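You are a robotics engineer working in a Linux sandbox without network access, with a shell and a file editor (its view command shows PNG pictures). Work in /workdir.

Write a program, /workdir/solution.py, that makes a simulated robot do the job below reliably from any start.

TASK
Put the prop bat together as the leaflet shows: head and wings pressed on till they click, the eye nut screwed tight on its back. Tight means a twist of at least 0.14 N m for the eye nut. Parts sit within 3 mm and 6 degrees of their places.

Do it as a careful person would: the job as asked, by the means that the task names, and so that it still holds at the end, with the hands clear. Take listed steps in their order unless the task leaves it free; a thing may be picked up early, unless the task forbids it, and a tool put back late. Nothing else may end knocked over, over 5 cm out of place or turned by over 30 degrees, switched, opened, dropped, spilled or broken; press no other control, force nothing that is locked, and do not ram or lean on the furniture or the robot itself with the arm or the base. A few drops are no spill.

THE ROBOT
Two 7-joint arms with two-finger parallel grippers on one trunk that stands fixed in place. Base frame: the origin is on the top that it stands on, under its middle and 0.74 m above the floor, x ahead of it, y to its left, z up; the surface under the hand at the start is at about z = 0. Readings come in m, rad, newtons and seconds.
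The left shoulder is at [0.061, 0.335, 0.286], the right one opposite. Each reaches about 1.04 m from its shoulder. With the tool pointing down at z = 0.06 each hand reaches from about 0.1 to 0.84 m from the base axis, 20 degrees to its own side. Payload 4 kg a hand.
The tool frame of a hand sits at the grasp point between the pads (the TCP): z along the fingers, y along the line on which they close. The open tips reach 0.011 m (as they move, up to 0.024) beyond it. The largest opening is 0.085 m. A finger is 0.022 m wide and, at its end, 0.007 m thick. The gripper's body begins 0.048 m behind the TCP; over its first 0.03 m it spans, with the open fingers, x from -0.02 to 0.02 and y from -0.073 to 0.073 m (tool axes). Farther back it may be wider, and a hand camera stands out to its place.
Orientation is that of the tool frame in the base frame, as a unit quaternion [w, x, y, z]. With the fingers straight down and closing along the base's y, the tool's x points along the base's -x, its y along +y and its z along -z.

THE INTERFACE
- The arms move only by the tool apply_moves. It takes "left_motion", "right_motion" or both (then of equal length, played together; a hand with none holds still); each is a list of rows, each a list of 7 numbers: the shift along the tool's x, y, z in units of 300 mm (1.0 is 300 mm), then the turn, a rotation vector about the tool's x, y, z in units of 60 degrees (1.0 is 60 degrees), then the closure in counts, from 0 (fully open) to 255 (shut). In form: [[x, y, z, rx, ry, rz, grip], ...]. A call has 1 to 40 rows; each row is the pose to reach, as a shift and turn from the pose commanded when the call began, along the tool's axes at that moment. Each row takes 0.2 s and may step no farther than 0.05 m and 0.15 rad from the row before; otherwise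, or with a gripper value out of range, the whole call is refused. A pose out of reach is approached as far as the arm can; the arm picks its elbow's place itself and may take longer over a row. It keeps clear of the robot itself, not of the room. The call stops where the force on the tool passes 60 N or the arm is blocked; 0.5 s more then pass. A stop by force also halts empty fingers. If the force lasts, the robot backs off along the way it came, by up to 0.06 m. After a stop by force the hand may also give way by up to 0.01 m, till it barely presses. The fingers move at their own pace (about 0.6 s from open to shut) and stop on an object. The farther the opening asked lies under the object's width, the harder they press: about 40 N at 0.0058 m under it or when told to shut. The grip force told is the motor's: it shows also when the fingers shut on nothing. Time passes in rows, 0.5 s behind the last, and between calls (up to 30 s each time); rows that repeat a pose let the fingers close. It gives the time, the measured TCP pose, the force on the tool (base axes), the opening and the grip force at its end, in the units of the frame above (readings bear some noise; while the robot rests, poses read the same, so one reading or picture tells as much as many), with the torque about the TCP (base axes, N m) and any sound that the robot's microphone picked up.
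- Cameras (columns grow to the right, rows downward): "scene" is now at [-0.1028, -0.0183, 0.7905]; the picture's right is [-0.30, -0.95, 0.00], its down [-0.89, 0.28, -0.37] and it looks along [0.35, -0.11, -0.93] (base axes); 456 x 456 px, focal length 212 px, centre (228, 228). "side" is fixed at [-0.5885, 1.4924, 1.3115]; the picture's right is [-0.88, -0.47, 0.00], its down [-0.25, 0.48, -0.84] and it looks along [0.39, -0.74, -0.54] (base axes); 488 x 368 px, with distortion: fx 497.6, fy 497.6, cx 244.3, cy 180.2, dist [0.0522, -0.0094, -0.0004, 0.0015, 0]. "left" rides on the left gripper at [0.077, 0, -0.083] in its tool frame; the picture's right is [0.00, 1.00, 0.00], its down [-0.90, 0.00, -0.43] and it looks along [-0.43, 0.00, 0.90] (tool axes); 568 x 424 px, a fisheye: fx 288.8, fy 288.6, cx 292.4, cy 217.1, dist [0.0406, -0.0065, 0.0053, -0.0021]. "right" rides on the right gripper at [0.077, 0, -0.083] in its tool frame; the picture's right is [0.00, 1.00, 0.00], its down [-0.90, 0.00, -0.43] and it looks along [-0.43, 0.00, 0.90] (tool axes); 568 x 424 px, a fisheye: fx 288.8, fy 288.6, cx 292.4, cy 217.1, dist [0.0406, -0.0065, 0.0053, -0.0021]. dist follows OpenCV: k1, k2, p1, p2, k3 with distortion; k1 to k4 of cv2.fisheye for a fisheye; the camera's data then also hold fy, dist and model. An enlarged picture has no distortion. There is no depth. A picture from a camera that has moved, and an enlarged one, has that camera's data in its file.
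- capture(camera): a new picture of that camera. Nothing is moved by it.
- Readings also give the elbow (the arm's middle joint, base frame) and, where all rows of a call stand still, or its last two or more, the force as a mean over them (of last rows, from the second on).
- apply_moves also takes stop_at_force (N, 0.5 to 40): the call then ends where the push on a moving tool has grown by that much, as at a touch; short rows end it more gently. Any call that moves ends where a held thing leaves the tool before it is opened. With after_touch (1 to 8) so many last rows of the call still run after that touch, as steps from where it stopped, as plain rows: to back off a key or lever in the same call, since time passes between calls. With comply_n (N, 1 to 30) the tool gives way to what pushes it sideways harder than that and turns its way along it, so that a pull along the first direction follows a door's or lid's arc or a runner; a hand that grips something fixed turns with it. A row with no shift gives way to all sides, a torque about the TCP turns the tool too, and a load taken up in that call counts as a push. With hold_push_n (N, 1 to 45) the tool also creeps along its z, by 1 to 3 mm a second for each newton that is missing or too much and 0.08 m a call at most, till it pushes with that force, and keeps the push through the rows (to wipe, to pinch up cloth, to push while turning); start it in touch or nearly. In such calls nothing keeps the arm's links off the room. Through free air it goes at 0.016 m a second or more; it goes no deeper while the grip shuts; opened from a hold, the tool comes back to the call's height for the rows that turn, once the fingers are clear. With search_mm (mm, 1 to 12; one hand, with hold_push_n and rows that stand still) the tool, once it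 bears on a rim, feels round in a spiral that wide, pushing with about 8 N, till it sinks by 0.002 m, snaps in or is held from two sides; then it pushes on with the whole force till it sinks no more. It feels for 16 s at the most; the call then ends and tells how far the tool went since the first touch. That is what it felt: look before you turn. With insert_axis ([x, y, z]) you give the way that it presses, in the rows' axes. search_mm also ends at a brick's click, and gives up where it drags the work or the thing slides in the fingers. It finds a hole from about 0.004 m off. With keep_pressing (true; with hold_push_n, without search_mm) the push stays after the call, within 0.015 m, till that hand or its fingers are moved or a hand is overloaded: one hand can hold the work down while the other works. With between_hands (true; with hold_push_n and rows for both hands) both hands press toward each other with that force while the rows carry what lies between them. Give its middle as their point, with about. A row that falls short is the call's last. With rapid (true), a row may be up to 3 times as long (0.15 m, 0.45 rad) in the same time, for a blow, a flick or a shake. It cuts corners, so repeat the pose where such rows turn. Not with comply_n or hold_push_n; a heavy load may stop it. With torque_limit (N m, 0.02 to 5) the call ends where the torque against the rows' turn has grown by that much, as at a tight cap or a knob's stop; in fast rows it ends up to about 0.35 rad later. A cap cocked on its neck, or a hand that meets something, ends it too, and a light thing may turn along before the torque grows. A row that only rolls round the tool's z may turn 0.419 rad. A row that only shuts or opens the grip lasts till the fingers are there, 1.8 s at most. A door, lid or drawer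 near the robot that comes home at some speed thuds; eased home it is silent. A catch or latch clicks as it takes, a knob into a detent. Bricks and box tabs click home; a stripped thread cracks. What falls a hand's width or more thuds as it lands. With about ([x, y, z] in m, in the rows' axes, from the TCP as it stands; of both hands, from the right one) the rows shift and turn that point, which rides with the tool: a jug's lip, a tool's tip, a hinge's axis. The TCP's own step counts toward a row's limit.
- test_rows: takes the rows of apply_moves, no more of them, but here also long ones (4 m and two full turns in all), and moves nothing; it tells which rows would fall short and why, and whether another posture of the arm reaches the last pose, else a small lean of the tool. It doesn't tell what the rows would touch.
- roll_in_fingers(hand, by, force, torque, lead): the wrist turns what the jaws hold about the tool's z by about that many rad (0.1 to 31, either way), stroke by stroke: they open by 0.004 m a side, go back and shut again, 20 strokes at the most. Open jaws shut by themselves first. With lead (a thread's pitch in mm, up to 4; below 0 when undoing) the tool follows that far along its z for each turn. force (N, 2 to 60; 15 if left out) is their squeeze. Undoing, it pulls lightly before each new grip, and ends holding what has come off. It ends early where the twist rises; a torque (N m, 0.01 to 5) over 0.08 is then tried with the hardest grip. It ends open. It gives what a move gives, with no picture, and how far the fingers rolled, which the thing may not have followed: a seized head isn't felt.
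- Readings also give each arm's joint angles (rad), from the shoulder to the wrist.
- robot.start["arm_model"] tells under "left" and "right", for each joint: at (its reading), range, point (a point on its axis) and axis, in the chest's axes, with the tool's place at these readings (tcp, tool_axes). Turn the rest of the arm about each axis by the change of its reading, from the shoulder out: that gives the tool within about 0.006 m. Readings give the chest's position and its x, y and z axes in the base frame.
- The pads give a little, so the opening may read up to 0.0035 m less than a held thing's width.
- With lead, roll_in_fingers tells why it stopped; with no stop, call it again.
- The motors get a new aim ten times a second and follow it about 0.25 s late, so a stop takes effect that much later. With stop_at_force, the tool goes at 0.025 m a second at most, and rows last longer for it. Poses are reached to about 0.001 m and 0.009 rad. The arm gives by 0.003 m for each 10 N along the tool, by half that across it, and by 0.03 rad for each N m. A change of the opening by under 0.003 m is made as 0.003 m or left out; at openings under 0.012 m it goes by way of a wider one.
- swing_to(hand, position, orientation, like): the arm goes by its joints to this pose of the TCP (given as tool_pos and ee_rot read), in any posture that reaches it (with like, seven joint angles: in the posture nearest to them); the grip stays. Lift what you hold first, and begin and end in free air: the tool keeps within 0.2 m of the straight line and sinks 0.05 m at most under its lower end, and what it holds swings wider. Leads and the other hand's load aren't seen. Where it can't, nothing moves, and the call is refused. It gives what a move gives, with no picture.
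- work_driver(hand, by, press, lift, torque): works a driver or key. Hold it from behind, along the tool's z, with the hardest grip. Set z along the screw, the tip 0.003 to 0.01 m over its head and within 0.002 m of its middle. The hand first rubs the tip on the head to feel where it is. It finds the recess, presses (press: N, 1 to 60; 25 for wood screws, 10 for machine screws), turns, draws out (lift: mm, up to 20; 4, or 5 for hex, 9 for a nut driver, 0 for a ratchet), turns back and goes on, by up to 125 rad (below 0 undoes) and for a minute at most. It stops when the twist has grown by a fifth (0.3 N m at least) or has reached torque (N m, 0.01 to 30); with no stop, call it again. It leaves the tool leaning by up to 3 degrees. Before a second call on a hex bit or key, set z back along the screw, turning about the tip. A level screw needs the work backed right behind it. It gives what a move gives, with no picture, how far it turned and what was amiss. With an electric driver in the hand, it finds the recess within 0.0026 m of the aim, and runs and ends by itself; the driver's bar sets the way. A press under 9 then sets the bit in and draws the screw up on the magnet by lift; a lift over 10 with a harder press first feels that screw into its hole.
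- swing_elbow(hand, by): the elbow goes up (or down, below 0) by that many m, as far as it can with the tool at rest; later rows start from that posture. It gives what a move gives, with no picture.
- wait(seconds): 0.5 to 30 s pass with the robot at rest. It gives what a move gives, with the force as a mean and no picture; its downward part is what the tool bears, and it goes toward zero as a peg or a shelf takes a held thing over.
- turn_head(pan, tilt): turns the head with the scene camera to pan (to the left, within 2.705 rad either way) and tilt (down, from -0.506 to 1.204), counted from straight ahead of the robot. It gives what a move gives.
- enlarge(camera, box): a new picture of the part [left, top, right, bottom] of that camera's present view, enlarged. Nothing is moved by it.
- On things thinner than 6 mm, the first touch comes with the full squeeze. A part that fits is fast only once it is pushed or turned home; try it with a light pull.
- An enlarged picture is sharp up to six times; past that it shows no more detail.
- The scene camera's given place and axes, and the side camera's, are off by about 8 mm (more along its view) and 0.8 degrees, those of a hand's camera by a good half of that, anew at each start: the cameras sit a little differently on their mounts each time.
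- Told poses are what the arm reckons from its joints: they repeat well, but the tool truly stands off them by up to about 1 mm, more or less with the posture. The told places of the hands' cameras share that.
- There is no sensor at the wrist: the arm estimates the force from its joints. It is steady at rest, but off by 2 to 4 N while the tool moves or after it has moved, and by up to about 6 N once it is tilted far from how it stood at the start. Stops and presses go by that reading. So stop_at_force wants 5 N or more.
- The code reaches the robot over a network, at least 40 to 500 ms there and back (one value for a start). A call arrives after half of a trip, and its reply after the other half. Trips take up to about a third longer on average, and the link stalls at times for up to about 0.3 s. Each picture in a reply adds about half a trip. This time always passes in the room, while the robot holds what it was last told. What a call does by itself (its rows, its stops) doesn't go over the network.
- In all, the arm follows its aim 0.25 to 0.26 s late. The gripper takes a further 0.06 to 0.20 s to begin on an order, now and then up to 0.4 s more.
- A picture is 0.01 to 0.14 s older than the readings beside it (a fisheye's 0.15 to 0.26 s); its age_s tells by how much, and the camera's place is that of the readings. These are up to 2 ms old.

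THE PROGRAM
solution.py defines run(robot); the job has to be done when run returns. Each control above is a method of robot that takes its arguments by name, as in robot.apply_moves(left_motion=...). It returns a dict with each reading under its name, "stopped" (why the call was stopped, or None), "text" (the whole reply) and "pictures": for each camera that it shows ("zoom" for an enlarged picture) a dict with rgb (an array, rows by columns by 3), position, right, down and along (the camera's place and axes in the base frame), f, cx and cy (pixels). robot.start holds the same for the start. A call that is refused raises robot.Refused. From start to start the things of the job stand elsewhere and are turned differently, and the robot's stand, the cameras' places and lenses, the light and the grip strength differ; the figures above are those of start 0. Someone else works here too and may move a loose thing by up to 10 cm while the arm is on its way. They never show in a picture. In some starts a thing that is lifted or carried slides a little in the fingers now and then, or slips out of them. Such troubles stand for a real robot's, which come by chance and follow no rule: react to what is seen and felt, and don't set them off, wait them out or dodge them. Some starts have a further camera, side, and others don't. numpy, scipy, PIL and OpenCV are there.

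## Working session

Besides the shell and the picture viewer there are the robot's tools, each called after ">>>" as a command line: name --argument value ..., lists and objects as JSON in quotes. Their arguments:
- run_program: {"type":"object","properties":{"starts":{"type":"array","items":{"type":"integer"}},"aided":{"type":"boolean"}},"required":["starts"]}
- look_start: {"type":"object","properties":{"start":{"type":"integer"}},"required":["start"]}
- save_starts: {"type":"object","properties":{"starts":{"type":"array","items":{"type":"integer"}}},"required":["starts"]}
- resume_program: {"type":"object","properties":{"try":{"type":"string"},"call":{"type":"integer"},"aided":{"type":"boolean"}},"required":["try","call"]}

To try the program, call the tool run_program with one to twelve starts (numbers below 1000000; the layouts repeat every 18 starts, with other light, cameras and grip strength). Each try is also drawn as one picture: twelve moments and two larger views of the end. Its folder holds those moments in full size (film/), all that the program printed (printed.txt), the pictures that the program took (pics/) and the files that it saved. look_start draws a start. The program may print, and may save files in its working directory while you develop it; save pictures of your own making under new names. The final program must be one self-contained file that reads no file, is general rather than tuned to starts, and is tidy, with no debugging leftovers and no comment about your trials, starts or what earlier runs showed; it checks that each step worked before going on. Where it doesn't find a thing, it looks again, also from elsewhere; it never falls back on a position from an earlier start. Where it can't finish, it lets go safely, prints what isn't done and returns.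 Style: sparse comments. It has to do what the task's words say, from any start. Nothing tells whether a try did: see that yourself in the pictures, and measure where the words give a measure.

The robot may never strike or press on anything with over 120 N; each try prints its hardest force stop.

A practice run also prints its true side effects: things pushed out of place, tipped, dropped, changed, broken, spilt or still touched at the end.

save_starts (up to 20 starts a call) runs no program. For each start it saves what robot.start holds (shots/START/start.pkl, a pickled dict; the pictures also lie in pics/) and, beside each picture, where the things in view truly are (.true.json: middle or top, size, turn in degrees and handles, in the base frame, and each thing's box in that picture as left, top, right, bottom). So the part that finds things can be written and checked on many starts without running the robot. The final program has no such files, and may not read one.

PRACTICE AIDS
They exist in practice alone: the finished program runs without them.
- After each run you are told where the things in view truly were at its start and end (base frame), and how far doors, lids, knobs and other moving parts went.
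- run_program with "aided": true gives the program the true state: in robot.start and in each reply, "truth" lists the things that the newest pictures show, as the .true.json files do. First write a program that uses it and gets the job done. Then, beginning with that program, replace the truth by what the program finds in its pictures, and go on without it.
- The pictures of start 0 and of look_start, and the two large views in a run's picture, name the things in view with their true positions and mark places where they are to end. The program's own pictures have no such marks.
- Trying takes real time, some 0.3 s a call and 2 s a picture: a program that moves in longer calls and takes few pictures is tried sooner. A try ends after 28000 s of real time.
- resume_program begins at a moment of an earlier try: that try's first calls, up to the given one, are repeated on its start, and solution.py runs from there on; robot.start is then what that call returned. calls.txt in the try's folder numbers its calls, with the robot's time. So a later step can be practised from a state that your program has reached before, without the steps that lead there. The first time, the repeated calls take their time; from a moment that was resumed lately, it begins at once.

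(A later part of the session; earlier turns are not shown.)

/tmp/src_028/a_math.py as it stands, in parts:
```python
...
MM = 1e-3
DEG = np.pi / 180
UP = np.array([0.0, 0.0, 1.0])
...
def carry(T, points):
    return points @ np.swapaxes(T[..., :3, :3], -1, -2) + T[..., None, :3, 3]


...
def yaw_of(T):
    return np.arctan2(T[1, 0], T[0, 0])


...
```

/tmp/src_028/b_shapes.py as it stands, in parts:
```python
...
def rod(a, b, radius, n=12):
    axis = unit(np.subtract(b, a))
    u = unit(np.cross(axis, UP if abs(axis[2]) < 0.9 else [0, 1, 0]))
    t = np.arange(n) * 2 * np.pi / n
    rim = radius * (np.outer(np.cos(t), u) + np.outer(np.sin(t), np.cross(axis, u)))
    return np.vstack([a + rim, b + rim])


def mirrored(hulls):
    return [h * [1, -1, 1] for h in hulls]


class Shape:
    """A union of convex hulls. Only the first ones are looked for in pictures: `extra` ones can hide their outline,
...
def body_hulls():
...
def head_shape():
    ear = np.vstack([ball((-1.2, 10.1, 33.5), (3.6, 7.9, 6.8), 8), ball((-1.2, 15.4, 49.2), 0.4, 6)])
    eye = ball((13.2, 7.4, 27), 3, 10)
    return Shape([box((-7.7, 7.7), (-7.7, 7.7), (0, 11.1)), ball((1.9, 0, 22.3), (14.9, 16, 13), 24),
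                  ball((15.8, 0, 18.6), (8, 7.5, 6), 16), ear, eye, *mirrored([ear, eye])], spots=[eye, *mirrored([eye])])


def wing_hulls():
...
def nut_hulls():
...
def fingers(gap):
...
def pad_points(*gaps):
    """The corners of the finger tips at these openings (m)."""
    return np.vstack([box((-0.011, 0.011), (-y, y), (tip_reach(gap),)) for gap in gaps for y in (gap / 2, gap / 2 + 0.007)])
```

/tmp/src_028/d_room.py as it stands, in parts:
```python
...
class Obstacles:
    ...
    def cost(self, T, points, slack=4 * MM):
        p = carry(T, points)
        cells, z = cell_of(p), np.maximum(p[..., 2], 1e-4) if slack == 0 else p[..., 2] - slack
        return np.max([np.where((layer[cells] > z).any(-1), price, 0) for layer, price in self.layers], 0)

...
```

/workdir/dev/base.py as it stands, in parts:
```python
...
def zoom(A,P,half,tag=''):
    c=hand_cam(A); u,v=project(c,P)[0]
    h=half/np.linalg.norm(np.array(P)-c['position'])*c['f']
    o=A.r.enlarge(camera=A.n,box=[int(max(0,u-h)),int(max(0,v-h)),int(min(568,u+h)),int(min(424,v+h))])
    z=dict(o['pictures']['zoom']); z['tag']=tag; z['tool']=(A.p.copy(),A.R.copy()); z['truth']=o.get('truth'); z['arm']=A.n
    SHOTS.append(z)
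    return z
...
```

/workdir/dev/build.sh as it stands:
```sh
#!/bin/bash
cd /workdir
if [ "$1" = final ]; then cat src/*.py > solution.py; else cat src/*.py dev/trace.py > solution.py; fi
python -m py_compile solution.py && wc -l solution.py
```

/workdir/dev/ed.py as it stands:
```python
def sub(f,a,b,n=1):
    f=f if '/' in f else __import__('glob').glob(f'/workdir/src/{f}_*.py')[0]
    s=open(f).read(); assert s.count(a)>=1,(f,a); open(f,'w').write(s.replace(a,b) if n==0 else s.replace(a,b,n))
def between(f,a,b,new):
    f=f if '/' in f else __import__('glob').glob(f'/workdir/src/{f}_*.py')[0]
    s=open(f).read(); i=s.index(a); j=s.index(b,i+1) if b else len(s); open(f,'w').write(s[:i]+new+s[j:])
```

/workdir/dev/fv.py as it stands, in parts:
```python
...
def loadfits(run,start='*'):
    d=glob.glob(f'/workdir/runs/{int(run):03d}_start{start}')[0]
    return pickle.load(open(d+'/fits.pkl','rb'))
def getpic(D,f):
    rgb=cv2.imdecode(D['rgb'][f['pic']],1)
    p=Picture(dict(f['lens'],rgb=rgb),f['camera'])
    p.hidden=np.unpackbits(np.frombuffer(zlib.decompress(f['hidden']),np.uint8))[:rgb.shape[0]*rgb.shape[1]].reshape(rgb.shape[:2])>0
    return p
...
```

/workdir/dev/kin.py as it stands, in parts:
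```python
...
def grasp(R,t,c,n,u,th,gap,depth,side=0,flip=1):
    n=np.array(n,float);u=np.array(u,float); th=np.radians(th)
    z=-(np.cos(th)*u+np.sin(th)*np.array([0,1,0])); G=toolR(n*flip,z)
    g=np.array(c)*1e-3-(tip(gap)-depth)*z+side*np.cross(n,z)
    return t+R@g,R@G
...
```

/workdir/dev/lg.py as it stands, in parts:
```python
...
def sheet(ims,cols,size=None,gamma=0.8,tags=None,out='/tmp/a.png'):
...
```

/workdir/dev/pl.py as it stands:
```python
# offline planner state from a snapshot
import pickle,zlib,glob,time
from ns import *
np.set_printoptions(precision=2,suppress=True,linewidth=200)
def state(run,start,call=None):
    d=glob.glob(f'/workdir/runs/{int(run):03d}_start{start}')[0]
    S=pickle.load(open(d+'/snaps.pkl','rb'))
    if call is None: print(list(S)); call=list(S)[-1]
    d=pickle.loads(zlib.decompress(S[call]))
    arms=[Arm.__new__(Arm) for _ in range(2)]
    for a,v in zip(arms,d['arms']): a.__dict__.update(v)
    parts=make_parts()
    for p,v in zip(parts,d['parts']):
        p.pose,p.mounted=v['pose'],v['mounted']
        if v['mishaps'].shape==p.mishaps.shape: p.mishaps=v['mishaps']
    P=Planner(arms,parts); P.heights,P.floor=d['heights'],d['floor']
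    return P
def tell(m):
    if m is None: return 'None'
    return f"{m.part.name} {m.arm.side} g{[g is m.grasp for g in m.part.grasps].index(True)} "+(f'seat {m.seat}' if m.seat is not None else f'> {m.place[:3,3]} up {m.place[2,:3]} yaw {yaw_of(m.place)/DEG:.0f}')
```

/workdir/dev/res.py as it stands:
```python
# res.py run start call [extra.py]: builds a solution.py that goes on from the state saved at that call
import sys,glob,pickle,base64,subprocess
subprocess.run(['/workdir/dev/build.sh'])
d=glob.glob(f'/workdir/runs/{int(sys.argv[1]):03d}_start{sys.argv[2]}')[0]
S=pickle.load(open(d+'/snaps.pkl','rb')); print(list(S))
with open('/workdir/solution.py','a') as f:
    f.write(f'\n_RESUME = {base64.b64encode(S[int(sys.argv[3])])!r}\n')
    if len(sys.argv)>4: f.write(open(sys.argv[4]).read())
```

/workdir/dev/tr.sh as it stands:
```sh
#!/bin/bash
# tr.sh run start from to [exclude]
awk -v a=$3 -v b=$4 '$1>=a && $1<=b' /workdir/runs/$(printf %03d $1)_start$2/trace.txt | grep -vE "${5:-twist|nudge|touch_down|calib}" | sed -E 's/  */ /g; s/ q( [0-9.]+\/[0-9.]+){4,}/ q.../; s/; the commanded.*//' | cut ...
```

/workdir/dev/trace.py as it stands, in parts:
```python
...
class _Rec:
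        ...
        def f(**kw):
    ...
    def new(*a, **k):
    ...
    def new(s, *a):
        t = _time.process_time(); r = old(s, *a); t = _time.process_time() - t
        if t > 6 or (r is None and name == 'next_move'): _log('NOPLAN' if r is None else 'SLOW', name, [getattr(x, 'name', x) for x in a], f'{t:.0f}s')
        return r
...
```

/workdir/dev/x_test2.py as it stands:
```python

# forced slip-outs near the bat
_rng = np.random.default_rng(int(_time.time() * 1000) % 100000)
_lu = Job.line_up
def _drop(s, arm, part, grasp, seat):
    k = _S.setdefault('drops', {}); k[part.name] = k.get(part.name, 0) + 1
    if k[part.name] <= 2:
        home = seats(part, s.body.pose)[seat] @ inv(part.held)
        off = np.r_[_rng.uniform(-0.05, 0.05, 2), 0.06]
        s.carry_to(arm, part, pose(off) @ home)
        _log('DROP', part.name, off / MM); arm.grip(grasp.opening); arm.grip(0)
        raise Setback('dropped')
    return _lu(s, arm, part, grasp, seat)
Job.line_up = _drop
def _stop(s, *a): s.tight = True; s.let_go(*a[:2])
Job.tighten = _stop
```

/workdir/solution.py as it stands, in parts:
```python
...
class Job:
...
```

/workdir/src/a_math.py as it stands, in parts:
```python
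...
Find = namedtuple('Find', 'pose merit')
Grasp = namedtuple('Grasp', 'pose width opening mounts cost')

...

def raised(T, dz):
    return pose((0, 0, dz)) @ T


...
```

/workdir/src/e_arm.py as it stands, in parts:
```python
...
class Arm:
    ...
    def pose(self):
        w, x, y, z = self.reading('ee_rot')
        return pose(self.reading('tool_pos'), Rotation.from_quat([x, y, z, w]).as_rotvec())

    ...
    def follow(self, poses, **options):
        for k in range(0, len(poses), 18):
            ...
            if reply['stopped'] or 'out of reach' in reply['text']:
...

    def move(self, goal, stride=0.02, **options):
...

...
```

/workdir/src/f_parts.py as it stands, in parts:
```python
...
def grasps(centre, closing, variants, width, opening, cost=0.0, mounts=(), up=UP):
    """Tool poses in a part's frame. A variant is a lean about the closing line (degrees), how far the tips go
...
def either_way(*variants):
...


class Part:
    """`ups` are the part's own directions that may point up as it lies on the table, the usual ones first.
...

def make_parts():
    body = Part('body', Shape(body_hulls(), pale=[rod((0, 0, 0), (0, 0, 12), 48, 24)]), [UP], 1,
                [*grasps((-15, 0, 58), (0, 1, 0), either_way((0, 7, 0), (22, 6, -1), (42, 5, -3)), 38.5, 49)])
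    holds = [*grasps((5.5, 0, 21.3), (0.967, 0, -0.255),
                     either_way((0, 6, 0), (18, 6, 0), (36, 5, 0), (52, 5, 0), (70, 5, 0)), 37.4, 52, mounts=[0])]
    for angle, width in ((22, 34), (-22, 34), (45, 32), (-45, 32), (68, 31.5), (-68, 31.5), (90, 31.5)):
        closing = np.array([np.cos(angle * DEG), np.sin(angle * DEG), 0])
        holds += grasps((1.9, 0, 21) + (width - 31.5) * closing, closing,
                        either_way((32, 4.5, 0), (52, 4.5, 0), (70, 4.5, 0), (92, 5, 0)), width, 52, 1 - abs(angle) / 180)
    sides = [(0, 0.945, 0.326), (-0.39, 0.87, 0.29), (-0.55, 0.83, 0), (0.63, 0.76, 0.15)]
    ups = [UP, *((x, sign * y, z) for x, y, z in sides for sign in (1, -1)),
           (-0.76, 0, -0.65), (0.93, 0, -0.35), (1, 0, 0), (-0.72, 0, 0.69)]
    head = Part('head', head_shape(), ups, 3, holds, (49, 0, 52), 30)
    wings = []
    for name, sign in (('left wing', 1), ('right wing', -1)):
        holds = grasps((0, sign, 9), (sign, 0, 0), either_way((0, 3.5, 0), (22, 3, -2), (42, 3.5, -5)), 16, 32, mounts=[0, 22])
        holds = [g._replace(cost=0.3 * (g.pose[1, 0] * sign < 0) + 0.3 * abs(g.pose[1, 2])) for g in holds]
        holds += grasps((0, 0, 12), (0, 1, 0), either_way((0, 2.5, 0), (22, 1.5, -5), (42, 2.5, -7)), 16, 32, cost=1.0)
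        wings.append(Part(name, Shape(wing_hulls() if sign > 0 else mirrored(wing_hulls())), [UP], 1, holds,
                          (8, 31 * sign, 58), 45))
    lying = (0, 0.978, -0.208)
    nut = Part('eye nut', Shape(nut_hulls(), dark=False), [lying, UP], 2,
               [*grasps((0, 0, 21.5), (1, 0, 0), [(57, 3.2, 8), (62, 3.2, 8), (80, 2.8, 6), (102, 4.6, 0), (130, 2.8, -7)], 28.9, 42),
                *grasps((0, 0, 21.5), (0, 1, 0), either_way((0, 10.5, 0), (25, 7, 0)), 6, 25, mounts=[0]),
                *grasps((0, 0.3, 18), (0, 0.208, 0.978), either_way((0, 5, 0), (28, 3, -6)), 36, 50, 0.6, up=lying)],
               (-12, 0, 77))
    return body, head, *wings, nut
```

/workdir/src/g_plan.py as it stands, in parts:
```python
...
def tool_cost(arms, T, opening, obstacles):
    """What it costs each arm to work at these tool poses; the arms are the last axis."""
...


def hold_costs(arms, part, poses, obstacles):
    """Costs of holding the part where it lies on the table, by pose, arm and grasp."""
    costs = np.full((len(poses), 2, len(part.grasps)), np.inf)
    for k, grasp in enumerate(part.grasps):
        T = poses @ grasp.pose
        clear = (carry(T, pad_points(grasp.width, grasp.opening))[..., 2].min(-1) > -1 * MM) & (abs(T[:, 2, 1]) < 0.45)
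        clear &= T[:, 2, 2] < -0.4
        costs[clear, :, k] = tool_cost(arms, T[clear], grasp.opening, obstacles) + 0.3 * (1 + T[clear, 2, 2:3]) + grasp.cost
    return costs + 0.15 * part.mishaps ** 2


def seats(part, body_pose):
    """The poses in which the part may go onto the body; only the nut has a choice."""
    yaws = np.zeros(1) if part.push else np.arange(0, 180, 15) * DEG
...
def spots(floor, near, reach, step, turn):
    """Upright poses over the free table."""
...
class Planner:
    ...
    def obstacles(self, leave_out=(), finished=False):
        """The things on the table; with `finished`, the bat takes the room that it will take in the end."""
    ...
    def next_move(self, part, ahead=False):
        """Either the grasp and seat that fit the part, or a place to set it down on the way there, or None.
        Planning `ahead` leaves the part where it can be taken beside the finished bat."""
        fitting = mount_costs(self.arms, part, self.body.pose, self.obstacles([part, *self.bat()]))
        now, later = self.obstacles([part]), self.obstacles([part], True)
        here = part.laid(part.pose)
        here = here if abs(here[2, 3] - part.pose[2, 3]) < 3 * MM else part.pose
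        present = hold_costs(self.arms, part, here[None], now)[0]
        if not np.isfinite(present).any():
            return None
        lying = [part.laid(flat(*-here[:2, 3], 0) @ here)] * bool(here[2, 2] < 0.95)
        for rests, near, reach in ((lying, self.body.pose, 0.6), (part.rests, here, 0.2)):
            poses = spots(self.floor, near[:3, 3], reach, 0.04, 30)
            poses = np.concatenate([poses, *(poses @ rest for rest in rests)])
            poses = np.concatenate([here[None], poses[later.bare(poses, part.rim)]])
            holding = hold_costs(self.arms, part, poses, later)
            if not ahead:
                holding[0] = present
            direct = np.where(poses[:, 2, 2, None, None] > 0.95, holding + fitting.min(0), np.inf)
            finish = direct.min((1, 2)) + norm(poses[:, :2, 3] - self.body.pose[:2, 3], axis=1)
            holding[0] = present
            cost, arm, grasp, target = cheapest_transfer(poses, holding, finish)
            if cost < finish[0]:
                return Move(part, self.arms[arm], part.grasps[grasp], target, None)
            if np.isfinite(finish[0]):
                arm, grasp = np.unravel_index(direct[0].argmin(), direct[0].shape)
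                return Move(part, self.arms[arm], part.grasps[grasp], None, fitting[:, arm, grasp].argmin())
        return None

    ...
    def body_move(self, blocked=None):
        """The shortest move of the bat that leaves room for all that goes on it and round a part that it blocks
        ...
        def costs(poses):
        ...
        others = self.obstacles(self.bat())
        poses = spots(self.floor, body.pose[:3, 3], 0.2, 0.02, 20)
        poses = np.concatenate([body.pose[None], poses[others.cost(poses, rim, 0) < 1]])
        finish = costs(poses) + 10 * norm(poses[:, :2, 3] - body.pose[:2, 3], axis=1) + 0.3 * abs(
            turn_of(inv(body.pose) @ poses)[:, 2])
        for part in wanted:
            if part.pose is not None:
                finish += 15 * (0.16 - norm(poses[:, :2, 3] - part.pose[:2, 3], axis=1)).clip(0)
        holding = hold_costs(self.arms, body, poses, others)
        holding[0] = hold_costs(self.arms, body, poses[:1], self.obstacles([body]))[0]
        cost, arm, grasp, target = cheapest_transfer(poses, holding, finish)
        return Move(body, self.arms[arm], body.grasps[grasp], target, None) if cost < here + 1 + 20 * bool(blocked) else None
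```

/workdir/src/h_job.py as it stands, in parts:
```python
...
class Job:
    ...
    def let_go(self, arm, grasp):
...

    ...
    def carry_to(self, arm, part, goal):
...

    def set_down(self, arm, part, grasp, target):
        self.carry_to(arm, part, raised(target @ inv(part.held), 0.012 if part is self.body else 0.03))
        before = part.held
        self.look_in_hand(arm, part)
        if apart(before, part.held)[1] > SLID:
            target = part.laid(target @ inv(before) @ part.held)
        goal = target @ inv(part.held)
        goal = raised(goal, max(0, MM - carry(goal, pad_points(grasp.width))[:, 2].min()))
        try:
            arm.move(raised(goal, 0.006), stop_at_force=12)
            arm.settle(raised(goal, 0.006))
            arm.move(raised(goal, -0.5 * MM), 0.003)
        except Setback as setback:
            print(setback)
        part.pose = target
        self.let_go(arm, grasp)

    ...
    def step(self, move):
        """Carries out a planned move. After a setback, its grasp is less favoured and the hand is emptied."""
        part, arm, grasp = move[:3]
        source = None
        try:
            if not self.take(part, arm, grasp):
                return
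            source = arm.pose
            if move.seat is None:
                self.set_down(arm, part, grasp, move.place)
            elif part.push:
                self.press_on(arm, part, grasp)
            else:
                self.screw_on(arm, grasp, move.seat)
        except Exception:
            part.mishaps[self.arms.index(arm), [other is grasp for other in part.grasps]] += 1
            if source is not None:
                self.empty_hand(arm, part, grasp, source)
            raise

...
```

```bash
cd /workdir/dev && python - <<'E'
from pl import *
w=make_parts()[2]
H=[ConvexHull(h) for h in w.shape.hulls]
com=sum(h.volume*h.points[h.vertices].mean(0) for h in H)/sum(h.volume for h in H); print('com',com/MM)
C=ConvexHull(w.shape.points)
for eq,s in zip(C.equations,C.simplices):
    p=w.shape.points[s]; n=eq[:3]; a=norm(np.cross(p[1]-p[0],p[2]-p[0]))/2/MM**2
    q=com-(n@com+eq[3])*n
    b=np.linalg.lstsq(np.vstack([p.T,np.ones(3)]),np.r_[q,1],rcond=None)[0]
    if a>200 : print('up',-n,'tilt',round(np.arccos(-n[2])/DEG),'area',round(a),'bary',b, 'mid z',-(n@(np.array([-4.3,63.5,7.7])*MM)+eq[3])/MM)
P=state(31,14)
for p in P.parts: print(p.name, p.mounted, None if p.pose is None else (p.pose[:3,3], yaw_of(p.pose)/DEG))
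P.parts[3].pose=None
print(hold_costs(P.arms,P.body,P.body.pose[None],P.obstacles([P.body]))[0])
print(tell(P.body_move(P.parts[3])))
E
cd ..; python - <<'E'
from PIL import Image
import glob,os
W=Image.new('RGB',(568*2,424*2))
for k,(s,n) in enumerate(((1,416),(7,787),(9,556),(14,697))):
    fs=[f for f in sorted(glob.glob(f'runs/031_start{s}/pics/*zoom.png'))]
    import pickle
    print(s,[os.path.basename(f)[:-9] for f in fs][-25:])
E
```

```text
com [ 1.79 49.11  2.61]
up [-0.12  0.06  0.99] tilt 8 area 358 bary [-1.52  0.32  2.19] mid z 13.31794692777912
up [ 0.31  0.   -0.95] tilt 162 area 297 bary [ 4.27 -0.13 -3.14] mid z 8.283118942914248
up [ 0.21 -0.08 -0.97] tilt 167 area 1232 bary [ 0.85 -0.66  0.8 ] mid z 3.877321068577275
up [ 0.01 -0.02  1.  ] tilt 1 area 1741 bary [-0.53  0.88  0.64] mid z 8.83636127965047
up [ 0.02 -0.01  1.  ] tilt 1 area 1325 bary [0.69 0.08 0.23] mid z 8.72545150107876
up [0.04 0.01 1.  ] tilt 3 area 950 bary [ 0.78 -0.99  1.21] mid z 9.701948826968584
up [ 0.02 -0.01  1.  ] tilt 1 area 683 bary [ 0.21  1.38 -0.59] mid z 8.771499461115372
up [ 0.02 -0.01  1.  ] tilt 1 area 1388 bary [-0.07  0.78  0.29] mid z 8.74686788388168
up [ 0.5   0.12 -0.86] tilt 149 area 708 bary [-1.54  1.14  1.39] mid z 16.632312118009867
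up [-0.15 -0.09 -0.98] tilt 170 area 1309 bary [ 0.44 -0.26  0.82] mid z 4.213328437312786
up [ 0.   -0.09 -1.  ] tilt 175 area 981 bary [0.33 0.44 0.23] mid z 2.264947548117161
up [ 0.08 -0.11 -0.99] tilt 172 area 2226 bary [ 0.39  0.68 -0.08] mid z 1.8809027176346846
up [-0.91  0.41  0.  ] tilt 90 area 548 bary [0.1  0.21 0.69] mid z 40.02261246464938
up [0.04 0.07 1.  ] tilt 5 area 285 bary [-2.57  0.73  2.84] mid z 13.037970522091607
up [-0.17  0.08  0.98] tilt 10 area 283 bary [-2.72  0.2   3.52] mid z 14.928457442920266
up [-0.08 -0.04  1.  ] tilt 5 area 290 bary [-3.8   1.89  2.91] mid z 11.91589896790141
up [-0.49  0.06 -0.87] tilt 151 area 229 bary [ 3.71 -2.85  0.14] mid z 16.45852597971058
up [-0.23 -0.11 -0.97] tilt 165 area 299 bary [-3.48  1.73  2.75] mid z 6.882120099727207
up [0.52 0.85 0.  ] tilt 90 area 234 bary [0.22 0.71 0.07] mid z 62.478837751873535
[52, 82, 116, 158, 194, 234, 273, 314, 345, 380, 423, 463, 489, 498, 538, 580, 622]
body False (array([ 0.17,  0.16, -0.  ]), np.float64(-99.85514465291422))
head True (array([ 0.15, -0.02,  0.  ]), np.float64(-91.16861845879652))
left wing True (array([0.22, 0.16, 0.01]), np.float64(-80.4852971835251))
right wing False (array([ 0.1 ,  0.11, -0.  ]), np.float64(-111.21132276043166))
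eye nut False (array([ 0.35, -0.06,  0.  ]), np.float64(150.0))
[[inf inf inf inf inf inf inf inf inf inf]
 [inf inf inf inf inf inf inf inf inf inf]]
None
1 ['628', '629', '640', '641', '646', '653', '669', '692', '727', '728', '729', '730', '736', '737', '738', '739', '740', '747', '752', '758', '759', '760', '772', '773', '778']
7 ['705', '706', '723', '739', '753', '754', '761', '777', '778', '812', '845', '846', '884', '885', '886', '887', '893', '894', '895', '896', '902', '903', '909', '915', '920']
9 ['742', '748', '749', '769', '770', '776', '783', '795', '813', '814', '844', '856', '857', '858', '859', '860', '861', '867', '868', '873', '874', '886', '887', '897', '898']
14 ['558', '588', '589', '596', '610', '611', '641', '674', '675', '676', '682', '712', '713', '719', '753', '754', '755', '756', '757', '763', '783', '784', '790', '791', '796']
```

```bash
cd /workdir/dev && python - <<'E'
from fv import *
ims=[]
for s,n in ((1,58),(7,113),(9,65),(14,79)):
    D=loadfits(31,s); f=[f for f in D['fits'] if f['pic']==n][0]; ims.append(getpic(D,f).data['rgb'])
sheet(ims,4,size=330)
E
```

```text
(no output)
```

View /tmp/a.png

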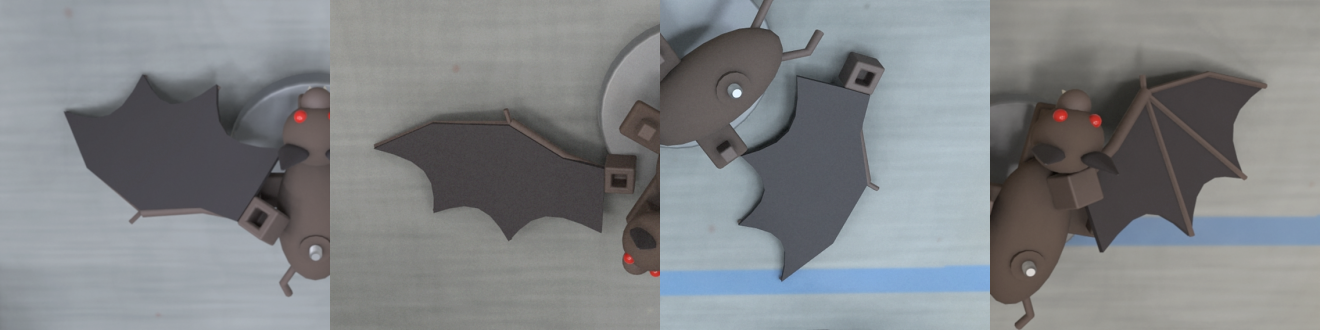

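```bash
cd /workdir/dev && cat > /tmp/e.py <<'E'
from ed import *
sub('a',"Grasp = namedtuple('Grasp', 'pose width opening mounts cost')","Grasp = namedtuple('Grasp', 'pose width opening mounts cost swivel', defaults=[None])")
sub('a','''def raised(T, dz):''','''def about(point, turn):
    return pose(point, turn) @ pose(np.negative(point))


def raised(T, dz):''')
between('f','def make_parts():',None,'''def make_body():
    return Part('body', Shape(body_hulls(), pale=[rod((0, 0, 0), (0, 0, 12), 48, 24)]), [UP], 1,
                [*grasps((-15, 0, 58), (0, 1, 0), either_way((0, 7, 0), (22, 6, -1), (42, 5, -3)), 38.5, 47)])


def make_head():
    holds = [*grasps((5.5, 0, 21.3), (0.967, 0, -0.255),
                     either_way((0, 6, 0), (18, 6, 0), (36, 5, 0), (52, 5, 0), (70, 5, 0)), 37.4, 52, mounts=[0])]
    for angle, width in ((22, 34), (-22, 34), (45, 32), (-45, 32), (68, 31.5), (-68, 31.5), (90, 31.5)):
        closing = np.array([np.cos(angle * DEG), np.sin(angle * DEG), 0])
        holds += grasps((1.9, 0, 21) + (width - 31.5) * closing, closing,
                        either_way((32, 4.5, 0), (52, 4.5, 0), (70, 4.5, 0), (92, 5, 0)), width, 52, 1 - abs(angle) / 180)
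    sides = [(0, 0.945, 0.326), (-0.39, 0.87, 0.29), (-0.55, 0.83, 0), (0.63, 0.76, 0.15)]
    ups = [UP, *((x, sign * y, z) for x, y, z in sides for sign in (1, -1)),
           (-0.76, 0, -0.65), (0.93, 0, -0.35), (1, 0, 0), (-0.72, 0, 0.69)]
    return Part('head', head_shape(), ups, 3, holds, (49, 0, 52), 30)


def make_wing(name, sign):
    closing, root, tip = np.array([sign, 0, 0]), np.array([0, -3 * sign, 7]), np.array([0, 135 * sign, 0])
    holds = grasps((0, sign, 9), closing, either_way((0, 3.5, 0), (22, 3, -2), (42, 3.5, -5)), 16, 32, mounts=[0, 22])
    holds = [g._replace(cost=0.3 * (g.pose[1, 0] * sign < 0) + 0.3 * abs(g.pose[1, 2])) for g in holds]
    holds += grasps((0, 0, 12), (0, 1, 0), either_way((0, 2.5, 0), (22, 1.5, -5), (42, 2.5, -7)), 16, 32, cost=1.0)
    holds += grasps(root, closing, [(-180, 4, 2), (-155, 4, 1)], 16, 28)
    # A wing on its back is stood on its tip and let down, so that its root swivels in the fingers.
    path = np.array([raised(about(tip * MM, closing * (s - 1) * 63 * DEG) @ about(root * MM, closing * -s * 96 * DEG),
                            4 * MM * s) for s in np.linspace(0, 1, 17)])
    holds += [g._replace(swivel=path @ g.pose) for g in grasps(root, closing, [(-118, 3.6, -2.8)], 16, 28, cost=1.0)]
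    shape = Shape(wing_hulls() if sign > 0 else mirrored(wing_hulls()))
    return Part(name, shape, [UP, (0.03, -0.1 * sign, -1)], 1, holds, (8, 31 * sign, 58), 45)


def make_nut():
    ring, lying = (0, 0, 21.5), (0, 0.978, -0.208)
    holds = [*grasps(ring, (1, 0, 0), [(57, 3.2, 8), (62, 3.2, 8), (80, 2.8, 6), (102, 4.6, 0), (130, 2.8, -7)], 28.9, 42),
             *grasps(ring, (0, 1, 0), either_way((0, 10.5, 0), (25, 7, 0)), 6, 25, mounts=[0]),
             *grasps((0, 0.3, 18), (0, 0.208, 0.978), either_way((0, 5, 0), (28, 3, -6)), 36, 50, 0.6, up=lying)]
    return Part('eye nut', Shape(nut_hulls(), dark=False), [lying, UP], 2, holds, (-12, 0, 77))


def make_parts():
    return make_body(), make_head(), make_wing('left wing', 1), make_wing('right wing', -1), make_nut()
''')
sub('g','''def hold_costs(arms, part, poses, obstacles):
    """Costs of holding the part where it lies on the table, by pose, arm and grasp."""''','''def hold_costs(arms, part, poses, obstacles, laying=False):
    """Costs of taking the part from the table or `laying` it there, by pose, arm and grasp."""''')
sub('g','''        costs[clear, :, k] = tool_cost(arms, T[clear], grasp.opening, obstacles) + 0.3 * (1 + T[clear, 2, 2:3]) + grasp.cost
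''','''        costs[clear, :, k] = tool_cost(arms, T[clear], grasp.opening, obstacles) + 0.3 * (1 + T[clear, 2, 2:3])
        if laying and grasp.swivel is not None and part.pose[2, 2] < 0:
            upright = poses[:, 2, 2] > 0.999
            costs[upright, :, k] = tool_cost(arms, poses[upright, None] @ grasp.swivel[::8], grasp.opening, obstacles).max(1)
        costs[..., k] += grasp.cost
''')
sub('g','holding = hold_costs(self.arms, part, poses, later)','holding = hold_costs(self.arms, part, poses, later, True)')
sub('g','holding[0] = hold_costs(self.arms, body, poses[:1], self.obstacles([body]))[0]','holding[0] = hold_costs(self.arms, body, poses[:1], self.obstacles([body, *winged]))[0]')
sub('g','''        holding = hold_costs(self.arms, body, poses, others)
''','''        holding, winged = hold_costs(self.arms, body, poses, others), [part for part in self.parts[2:4] if part.mounted]
''')
sub('h','''    def set_down(self, arm, part, grasp, target):
''','''    def turn_over(self, arm, part, grasp, target):
        path = list(target @ grasp.swivel)
        self.carry_to(arm, part, raised(path[0], 0.02))
        arm.move(path[0])
        part.pose, part.held = target, inv(path[-1]) @ target
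        arm.follow(path[1:])
        self.let_go(arm, grasp)

    def set_down(self, arm, part, grasp, target):
''')
sub('h','''            if move.seat is None:
                self.set_down(''','''            if grasp.swivel is not None and move.place[2, 2] > 0:
                self.turn_over(arm, part, grasp, move.place)
            elif move.seat is None:
                self.set_down(''')
E
python - < /tmp/e.py; python - <<'E'
from pl import *
P=state(31,14); P.parts[3].pose=None
print(tell(P.body_move(P.parts[3])))
P=state(31,9); w=P.parts[2]
g=w.grasps[-1]
for T in g.swivel[::4]: print(T[:3,3]/MM, np.degrees(np.arccos(-T[2,2])), T[:3,0], carry(T,pad_points(0.016))[:,2].min()/MM)
print([ (round(np.degrees(np.arccos(-(w.rests[1]@g.pose)[2,2]))), round(carry(w.rests[1]@g.pose,pad_points(0.016))[:,2].min()/MM,1)) for g in w.grasps[-6:]])
import time
rng=np.random.default_rng(1)
for run,start,k in ((31,9,2),(31,14,3),(31,1,2),(31,7,3)):
  P=state(run,start); w=P.parts[k]
  for i in range(6):
    S=spots(P.floor,P.body.pose[:3,3],0.25,0.02,10)@w.rests[1]; S=S[P.obstacles([w]).cost(S,w.rim,0)<1]
    w.pose=S[rng.integers(len(S))]; t=time.time(); m=P.next_move(w); print(start,w.pose[:2,3],tell(m),round(time.time()-t,1))
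E
```

```text
[52, 82, 116, 158, 194, 234, 273, 314, 345, 380, 423, 463, 489, 498, 538, 580, 622]
body right g0 > [0.33 0.1  0.  ] up [0. 0. 1.] yaw -100
[51, 73, 88, 115, 147, 178, 218, 262, 290, 331, 370, 402, 441, 482, 601, 721]
[  0.    60.06 135.69] 55.00000000000003 [ 0.   -0.57 -0.82] 112.76766045411973
[  0.   29.5 119.2] 46.75000000000001 [ 0.   -0.69 -0.73] 94.5699333713032
[ 0.    5.94 94.49] 38.5 [ 0.   -0.78 -0.62] 68.66519173101176
[ 0.   -8.74 63.63] 30.249999999999996 [ 0.   -0.86 -0.5 ] 37.134080034591676
[  0.   -13.33  29.1 ] 21.999999999999996 [ 0.   -0.93 -0.37] 2.4925671344199727
[(6, np.float64(4.3)), (6, np.float64(4.3)), (19, np.float64(1.4)), (19, np.float64(1.4)), (56, np.float64(0.3)), (56, np.float64(0.3))]
[51, 73, 88, 115, 147, 178, 218, 262, 290, 331, 370, 402, 441, 482, 601, 721]
9 [ 0.25 -0.16] left wing left g22 > [ 0.23 -0.34  0.02] up [ 0.03 -0.1  -0.99] yaw -27 0.2
9 [ 0.27 -0.22] left wing right g22 > [ 0.35 -0.3   0.02] up [ 0.03 -0.1  -0.99] yaw -27 0.2
9 [0.35 0.16] left wing right g20 > [0.43 0.14 0.02] up [ 0.03 -0.1  -0.99] yaw 83 0.2
9 [0.45 0.06] left wing left g25 > [0.47 0.1  0.  ] up [0. 0. 1.] yaw -30 0.2
9 [0.11 0.04] left wing right g21 > [0.39 0.06 0.02] up [ 0.03 -0.1  -0.99] yaw 33 0.2
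9 [ 0.15 -0.1 ] left wing left g20 > [ 0.23 -0.22  0.02] up [ 0.03 -0.1  -0.99] yaw 73 0.2
[52, 82, 116, 158, 194, 234, 273, 314, 345, 380, 423, 463, 489, 498, 538, 580, 622]
14 [0.37 0.08] right wing left g22 > [ 0.23 -0.18  0.02] up [ 0.03  0.1  -0.99] yaw 117 0.3
14 [0.41 0.1 ] right wing left g25 > [0.43 0.1  0.  ] up [0. 0. 1.] yaw 150 0.3
14 [ 0.19 -0.08] right wing left g22 > [ 0.23 -0.18  0.02] up [ 0.03  0.1  -0.99] yaw 117 0.3
14 [0.19 0.04] right wing left g21 > [ 0.23 -0.18  0.02] up [ 0.03  0.1  -0.99] yaw 117 0.3
14 [0.39 0.04] right wing left g21 > [ 0.19 -0.18  0.02] up [ 0.03  0.1  -0.99] yaw 107 0.3
14 [ 0.23 -0.06] right wing left g21 > [ 0.23 -0.18  0.02] up [ 0.03  0.1  -0.99] yaw 117 0.3
[49, 79, 121, 158, 183, 201, 237, 265, 296, 336, 460, 589]
1 [ 0.19 -0.08] left wing left g22 > [ 0.15 -0.18  0.02] up [ 0.03 -0.1  -0.99] yaw -97 0.2
1 [0.37 0.14] left wing right g20 > [0.19 0.18 0.02] up [ 0.03 -0.1  -0.99] yaw -97 0.2
1 [ 0.19 -0.16] left wing left g22 > [ 0.15 -0.18  0.02] up [ 0.03 -0.1  -0.99] yaw -77 0.2
1 [0.21 0.16] left wing right g21 > [0.19 0.18 0.02] up [ 0.03 -0.1  -0.99] yaw -107 0.2
1 [ 0.29 -0.18] left wing left g22 > [ 0.23 -0.34  0.02] up [ 0.03 -0.1  -0.99] yaw -37 0.2
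1 [0.25 0.06] left wing right g20 > [0.19 0.18 0.02] up [ 0.03 -0.1  -0.99] yaw -107 0.2
[51, 82, 116, 150, 191, 233, 269, 309, 341, 375, 416, 457, 547, 661, 697, 746]
7 [ 0.23 -0.24] right wing left g25 > [ 0.31 -0.1   0.  ] up [0. 0. 1.] yaw -60 0.2
7 [ 0.21 -0.24] right wing left g20 > [ 0.11 -0.14  0.02] up [ 0.03  0.1  -0.99] yaw 87 0.2
7 [ 0.41 -0.04] right wing right g20 > [ 0.39 -0.02  0.02] up [ 0.03  0.1  -0.99] yaw -163 0.2
7 [ 0.37 -0.12] right wing left g21 > [0.39 0.02 0.02] up [ 0.03  0.1  -0.99] yaw -153 0.2
7 [ 0.41 -0.18] right wing left g21 > [ 0.39 -0.02  0.02] up [ 0.03  0.1  -0.99] yaw -163 0.2
7 [ 0.33 -0.26] right wing left g20 > [ 0.11 -0.14  0.02] up [ 0.03  0.1  -0.99] yaw 77 0.2
```

```bash
cd /workdir/dev && cat > x_res.py <<'E'

_r0 = _restore
def _restore(s, r):
    _r0(s, r)
    for a in s.arms: a.state, a.parked = r.start, False; a.count = 255 if a.gap < 0.02 else 0
    p = s.parts[_LOST]; p.pose = None; s.near = s.body.pose[1, 3]
def _stop(s, *a): s.tight = True; s.let_go(*a[:2])
Job.tighten = _stop
E
python res.py 31 9 482 x_res.py; echo "_LOST = 2" >> ../solution.py; sed -n 500,510p ../runs/031_start9/calls.txt | cut -c1-150; grep -n '^ *50[0-9]' ../runs/031_start9/moves.txt | cut -c1-120
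```

```text
1761 solution.py
[51, 73, 88, 115, 147, 178, 218, 262, 290, 331, 370, 402, 441, 482, 601, 721]
500 771.4 s test_rows
501 775.7 s apply_moves
502 778.3 s apply_moves
503 779.3 s apply_moves
504 780.0 s apply_moves
505 781.2 s apply_moves
506 782.0 s apply_moves
507 783.2 s apply_moves
508 784.3 s apply_moves
509 785.1 s apply_moves
510 786.5 s apply_moves
396:501 apply r 19 p [227.5 112.9 159.8] F [0.3 0.3 0.4] T [0.1 0.4 0.8] gap 15.9 q [ 1.   0.6 -0.4  1.6  0.2  1.   0. ]
397:502 apply r 10 p [148.4 126.6 149.2] F [0.4 1.4 2.3] T [-1.3  2.3  0.8] gap 15.9 q [ 1.   0.6 -0.6  1.7  0.4  1.   0
398:503 apply r 1 p [148.4 126.5 149.1] F [0.4 1.4 2.5] T [-1.3  2.4  0.8] gap 31.8 q [ 1.   0.6 -0.6  1.7  0.4  1.   0.
399:504 apply r 1 p [148.4 126.5 149.1] F [0.4 1.4 2.5] T [-1.2  2.3  0.8] gap 31.8 q [ 1.   0.6 -0.6  1.7  0.4  1.   0.
400:505 apply r 1 p [148.4 126.5 149.1] F [0.4 1.2 2.6] T [-1.   2.4  0.8] gap 0.0 q [ 1.   0.6 -0.6  1.7  0.4  1.   0.5
401:506 apply r 1 p [148.4 126.5 149.1] F [0.2 1.4 2.5] T [-1.3  2.2  0.8] gap 0.0 q [ 1.   0.6 -0.6  1.7  0.4  1.   0.5
402:507 apply r 3 p [148.4 126.5 149.1] F [0.4 1.4 2.7] T [-1.2  2.4  0.9] gap 0.0 q [ 1.   0.6 -0.6  1.7  0.4  1.   0.5
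403:508 apply r 1 p [148.4 126.5 149.1] F [0.3 1.4 2.5] T [-1.2  2.3  0.8] gap 31.8 q [ 1.   0.6 -0.6  1.7  0.4  1.   0.
404:509 apply r 1 p [148.4 126.5 149.1] F [0.4 1.4 2.6] T [-1.2  2.3  0.8] gap 31.8 q [ 1.   0.6 -0.6  1.7  0.4  1.   0.
```

>>> resume_program --try "runs/031_start9" --call 510 --aided true

```text
start 9: the program ran to its end; ended at 795 s after 4 calls; force stops 0; side effects: none; picture: runs/032_start9/film.png
truly, at the start (base frame, m): bat body middle [0.277, 0.16, 0.042], turned 34.0 degrees; bat head middle [0.358, -0.043, 0.016], turned -77.0 degrees; left bat wing middle [0.163, -0.174, 0.008], turned -178.0 degrees; right bat wing middle [0.415, -0.159, 0.008], turned 1.0 degrees; eye nut middle [0.289, -0.273, 0.006], turned -6.0 degrees; bat leaflet middle [0.626, -0.155, 0.133], turned -91.0 degrees; small headstone middle [0.33, 0.315, 0.044], turned -90.0 degrees; finial middle [0.267, 0.287, 0.024], turned 90.0 degrees
truly, at the end (base frame, m): bat body middle [0.169, 0.098, 0.042], turned 39.0 degrees; bat head middle [0.212, 0.134, 0.077], turned 39.0 degrees; left bat wing middle [0.094, 0.165, 0.002], turned 164.0 degrees; right bat wing middle [0.419, -0.163, 0.008], turned 1.0 degrees; eye nut middle [0.272, 0.178, 0.018], turned -121.0 degrees; tall picket middle [0.278, 0.753, 0.089], turned -90.0 degrees; tall picket middle [0.278, 0.697, 0.089], turned -90.0 degrees; short picket middle [0.222, 0.753, 0.074], turned -90.0 degrees; short picket middle [0.222, 0.697, 0.074], turned -90.0 degrees
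Stopped: ValueError('operands could not be broadcast together with shapes (1,1,2,26) (2,20) ')
Not done: left wing, right wing, eye nut
```

```bash
cd /workdir/dev && cat > x_res.py <<'E'

_r0 = _restore
def _restore(s, r):
    _r0(s, r)
    for a in s.arms: a.state, a.parked = r.start, False; a.count = 255 if a.gap < 0.02 else 0
    for p in s.parts: p.mishaps = np.zeros((2, len(p.grasps)))
    p = s.parts[_LOST]; p.pose = None; s.near = s.body.pose[1, 3]
def _stop(s, *a): s.tight = True; s.let_go(*a[:2])
Job.tighten = _stop
E
python res.py 31 9 482 x_res.py; echo "_LOST = 2" >> ../solution.py
```

```text
1761 solution.py
[51, 73, 88, 115, 147, 178, 218, 262, 290, 331, 370, 402, 441, 482, 601, 721]
```

>>> resume_program --try "runs/031_start9" --call 510 --aided true

```text
start 9: the program ran to its end; ended at 1089 s after 206 calls; force stops 0; side effects: none; picture: runs/033_start9/film.png
truly, at the start (base frame, m): bat body middle [0.277, 0.16, 0.042], turned 34.0 degrees; bat head middle [0.358, -0.043, 0.016], turned -77.0 degrees; left bat wing middle [0.163, -0.174, 0.008], turned -178.0 degrees; right bat wing middle [0.415, -0.159, 0.008], turned 1.0 degrees; eye nut middle [0.289, -0.273, 0.006], turned -6.0 degrees; bat leaflet middle [0.626, -0.155, 0.133], turned -91.0 degrees; small headstone middle [0.33, 0.315, 0.044], turned -90.0 degrees; finial middle [0.267, 0.287, 0.024], turned 90.0 degrees
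truly, at the end (base frame, m): bat body middle [0.169, 0.097, 0.042], turned 39.0 degrees; bat head middle [0.213, 0.133, 0.077], turned 38.0 degrees; left bat wing middle [0.113, 0.174, 0.066], turned 40.0 degrees; right bat wing middle [0.233, 0.027, 0.066], turned 39.0 degrees; eye nut middle [0.161, 0.091, 0.101], turned -51.0 degrees; tall picket middle [0.278, 0.753, 0.089], turned -90.0 degrees; tall picket middle [0.278, 0.697, 0.089], turned -90.0 degrees; short picket middle [0.222, 0.753, 0.074], turned -90.0 degrees; short picket middle [0.222, 0.697, 0.074], turned -90.0 degrees
The bat is assembled.
```

```bash
cd /workdir && dev/tr.sh 33 9 0 330 | head -60
```

```text
 0 scan ((1, 0.05), (1,))
 6 examine -> body 0.97 [168.3 97.5 1.2] y40 t0 pic 2 q 0.97/1.00 err [-1.9 -1.4 1.2] yaw 1.2 tilt 0.2/0
 7 examine -> left wing 0.81 [ 71. 103.8 16.6] y166 t174 pic 3 q... err [-3.9 -1.6 0.8] yaw 1.7 tilt 174.2/172
 7 step left wing right g21 > [430. 60. 16.2] y166 t174
 11 examine -> left wing 0.92 [ 75.1 105.6 16.5] y166 t174 pic 4 q 0.92/1.00 err [-0.4 0.4 0.6] yaw 2.2 tilt 174.0/172
 23 take -> z 30.0 F [-0.6 1.4 0.4] gap 15.9 g 38 off [-0.2 0. -0.2] [ 0.4 0.1 -0.2] q3 -0.1
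 28 in_hand -> pic 5 q 0.95/0.68 moved [-0.1 0.1 0.5] [-0.1 -0.6 -0.6] err [-1.2 0.3 -1. ] yaw 1.4 tilt 173.5/173 gap 15.9
 33 step left wing left g25 > [430. 60. 0.] y-30 t0
 40 examine -> left wing 0.87 [431. 61. 16.1] y165 t174 pic 6 q 0.87/1.00 err [0.2 1.3 0.3] yaw 0.6 tilt 174.1/172
 56 take -> z 23.6 F [-1.9 1.4 1.2] gap 16.3 g 38 off [-0.4 0. 0.2] [ 0.4 -0.5 0.2] q3 0.2
 65 step left wing right g0 seat 0
 74 examine -> left wing 0.98 [429.4 59.4 0.6] y-31 t0 pic 7 q 0.98/1.00 err [1. 0.3 0.4] yaw 0.4 tilt 0.0/0
 82 take -> z 30.1 F [-0.2 1.7 0.5] gap 15.9 g 38 off [-0.7 0. -0.3] [-0. 0. -0.3] q3 -0.0
 86 in_hand -> pic 8 q 0.95/0.68 moved [-0.5 -0. 1.1] [-0.1 0.5 -0.2] err [ 0.2 -0.5 -0.3] yaw 0.5 tilt 0.7/0 gap 15.9
 91 line_up -> pic 9 q 0.99/0.54 0.99/0.62 body err [ 1. -0.4 0.1] yaw 1.1 tilt 0.3/0 off [-0.2 0. 13.3] home z 88.6 z 101.9 F [0.9 0.5 0.1] gap 15.9 g 38
 92 slip_on -> off [-0.1 0.4 4.4]
 102 EVENT apply_moves None ['heard: snap'] [28.1, 15.9]
 106 step right wing right g0 seat 0
 114 examine -> right wing 0.97 [422.1 -99. 0.6] y2 t0 pic 10 q 0.97/1.00 err [1.2 0.3 0.3] yaw 1.1 tilt 0.1/0
 123 take -> z 29.7 F [1.7 0.6 2.1] gap 15.9 g 38 off [-0. 0. -0.7] [ 0.1 -0.4 -0.4] q3 0.0
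 127 in_hand -> pic 11 q 0.95/0.72 moved [0. 0. 0.9] [-0.4 0.5 -0.6] err [1. 1.2 0.4] yaw 1.9 tilt 0.5/0 gap 15.9
 132 line_up -> pic 12 q 0.98/0.35 0.98/0.62 body err [-0.4 -0.7 0.6] yaw 1.1 tilt 0.2/0 off [-0.1 -0. 13.2] home z 88.5 z 101.7 F [ 2.2 -1.3 2.1] gap 15.9 g 38
 133 slip_on -> off [-0.3 0.1 4. ]
 143 EVENT apply_moves None ['heard: snap'] [28.1, 15.9]
 147 step eye nut right g10 seat 0
 155 examine -> eye nut 0.87 [272.5 177.8 -0.1] y-121 t0 pic 13 q 0.87/1.00 err [ 0.4 -0.2 0.6] yaw 0.5 tilt 0.2/0
 167 take -> z 35.4 F [ 3. -0.8 0.1] gap 5.9 g 37 off [-0.5 0. 0.3] [-0.1 0.1 -0.3] q3 -0.0
 172 in_hand -> pic 14 q 1.00/0.16 moved [ 0. -0.1 -0.2] [-0. 0.2 0. ] err [0.1 0.4 0.4] yaw 0.3 tilt 0.2/0 gap 5.9
 178 line_up -> pic 15 q 0.92/1.00 0.98/0.63 body err [ 0.3 0.1 -0. ] yaw 0.7 tilt 0.2/0 off [ 0.1 0.3 13. ] home z 112.3 z 125.3 F [1.4 1.3 1. ] gap 5.9 g 37
 192 held_fast -> True
 203 nut_heading -> 2.27523327484768 pic 17 q...
 203 view_bat -> [170.8 99.3 0. ] y40 t0 pic 17 q 0.92/1.00 0.98/0.63 base gap 45 mast 120 err [0.7 1.3 0. ] yaw 0.5 tilt 0.1/0 nut 2.27523327484768
 206 END [('head', True), ('left wing', True), ('right wing', True), ('eye nut', True)] True cpu 9 pics 17
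```

```bash
cd /workdir/dev && ./build.sh && cat x_test2.py >> ../solution.py
```

```text
1761 solution.py
```

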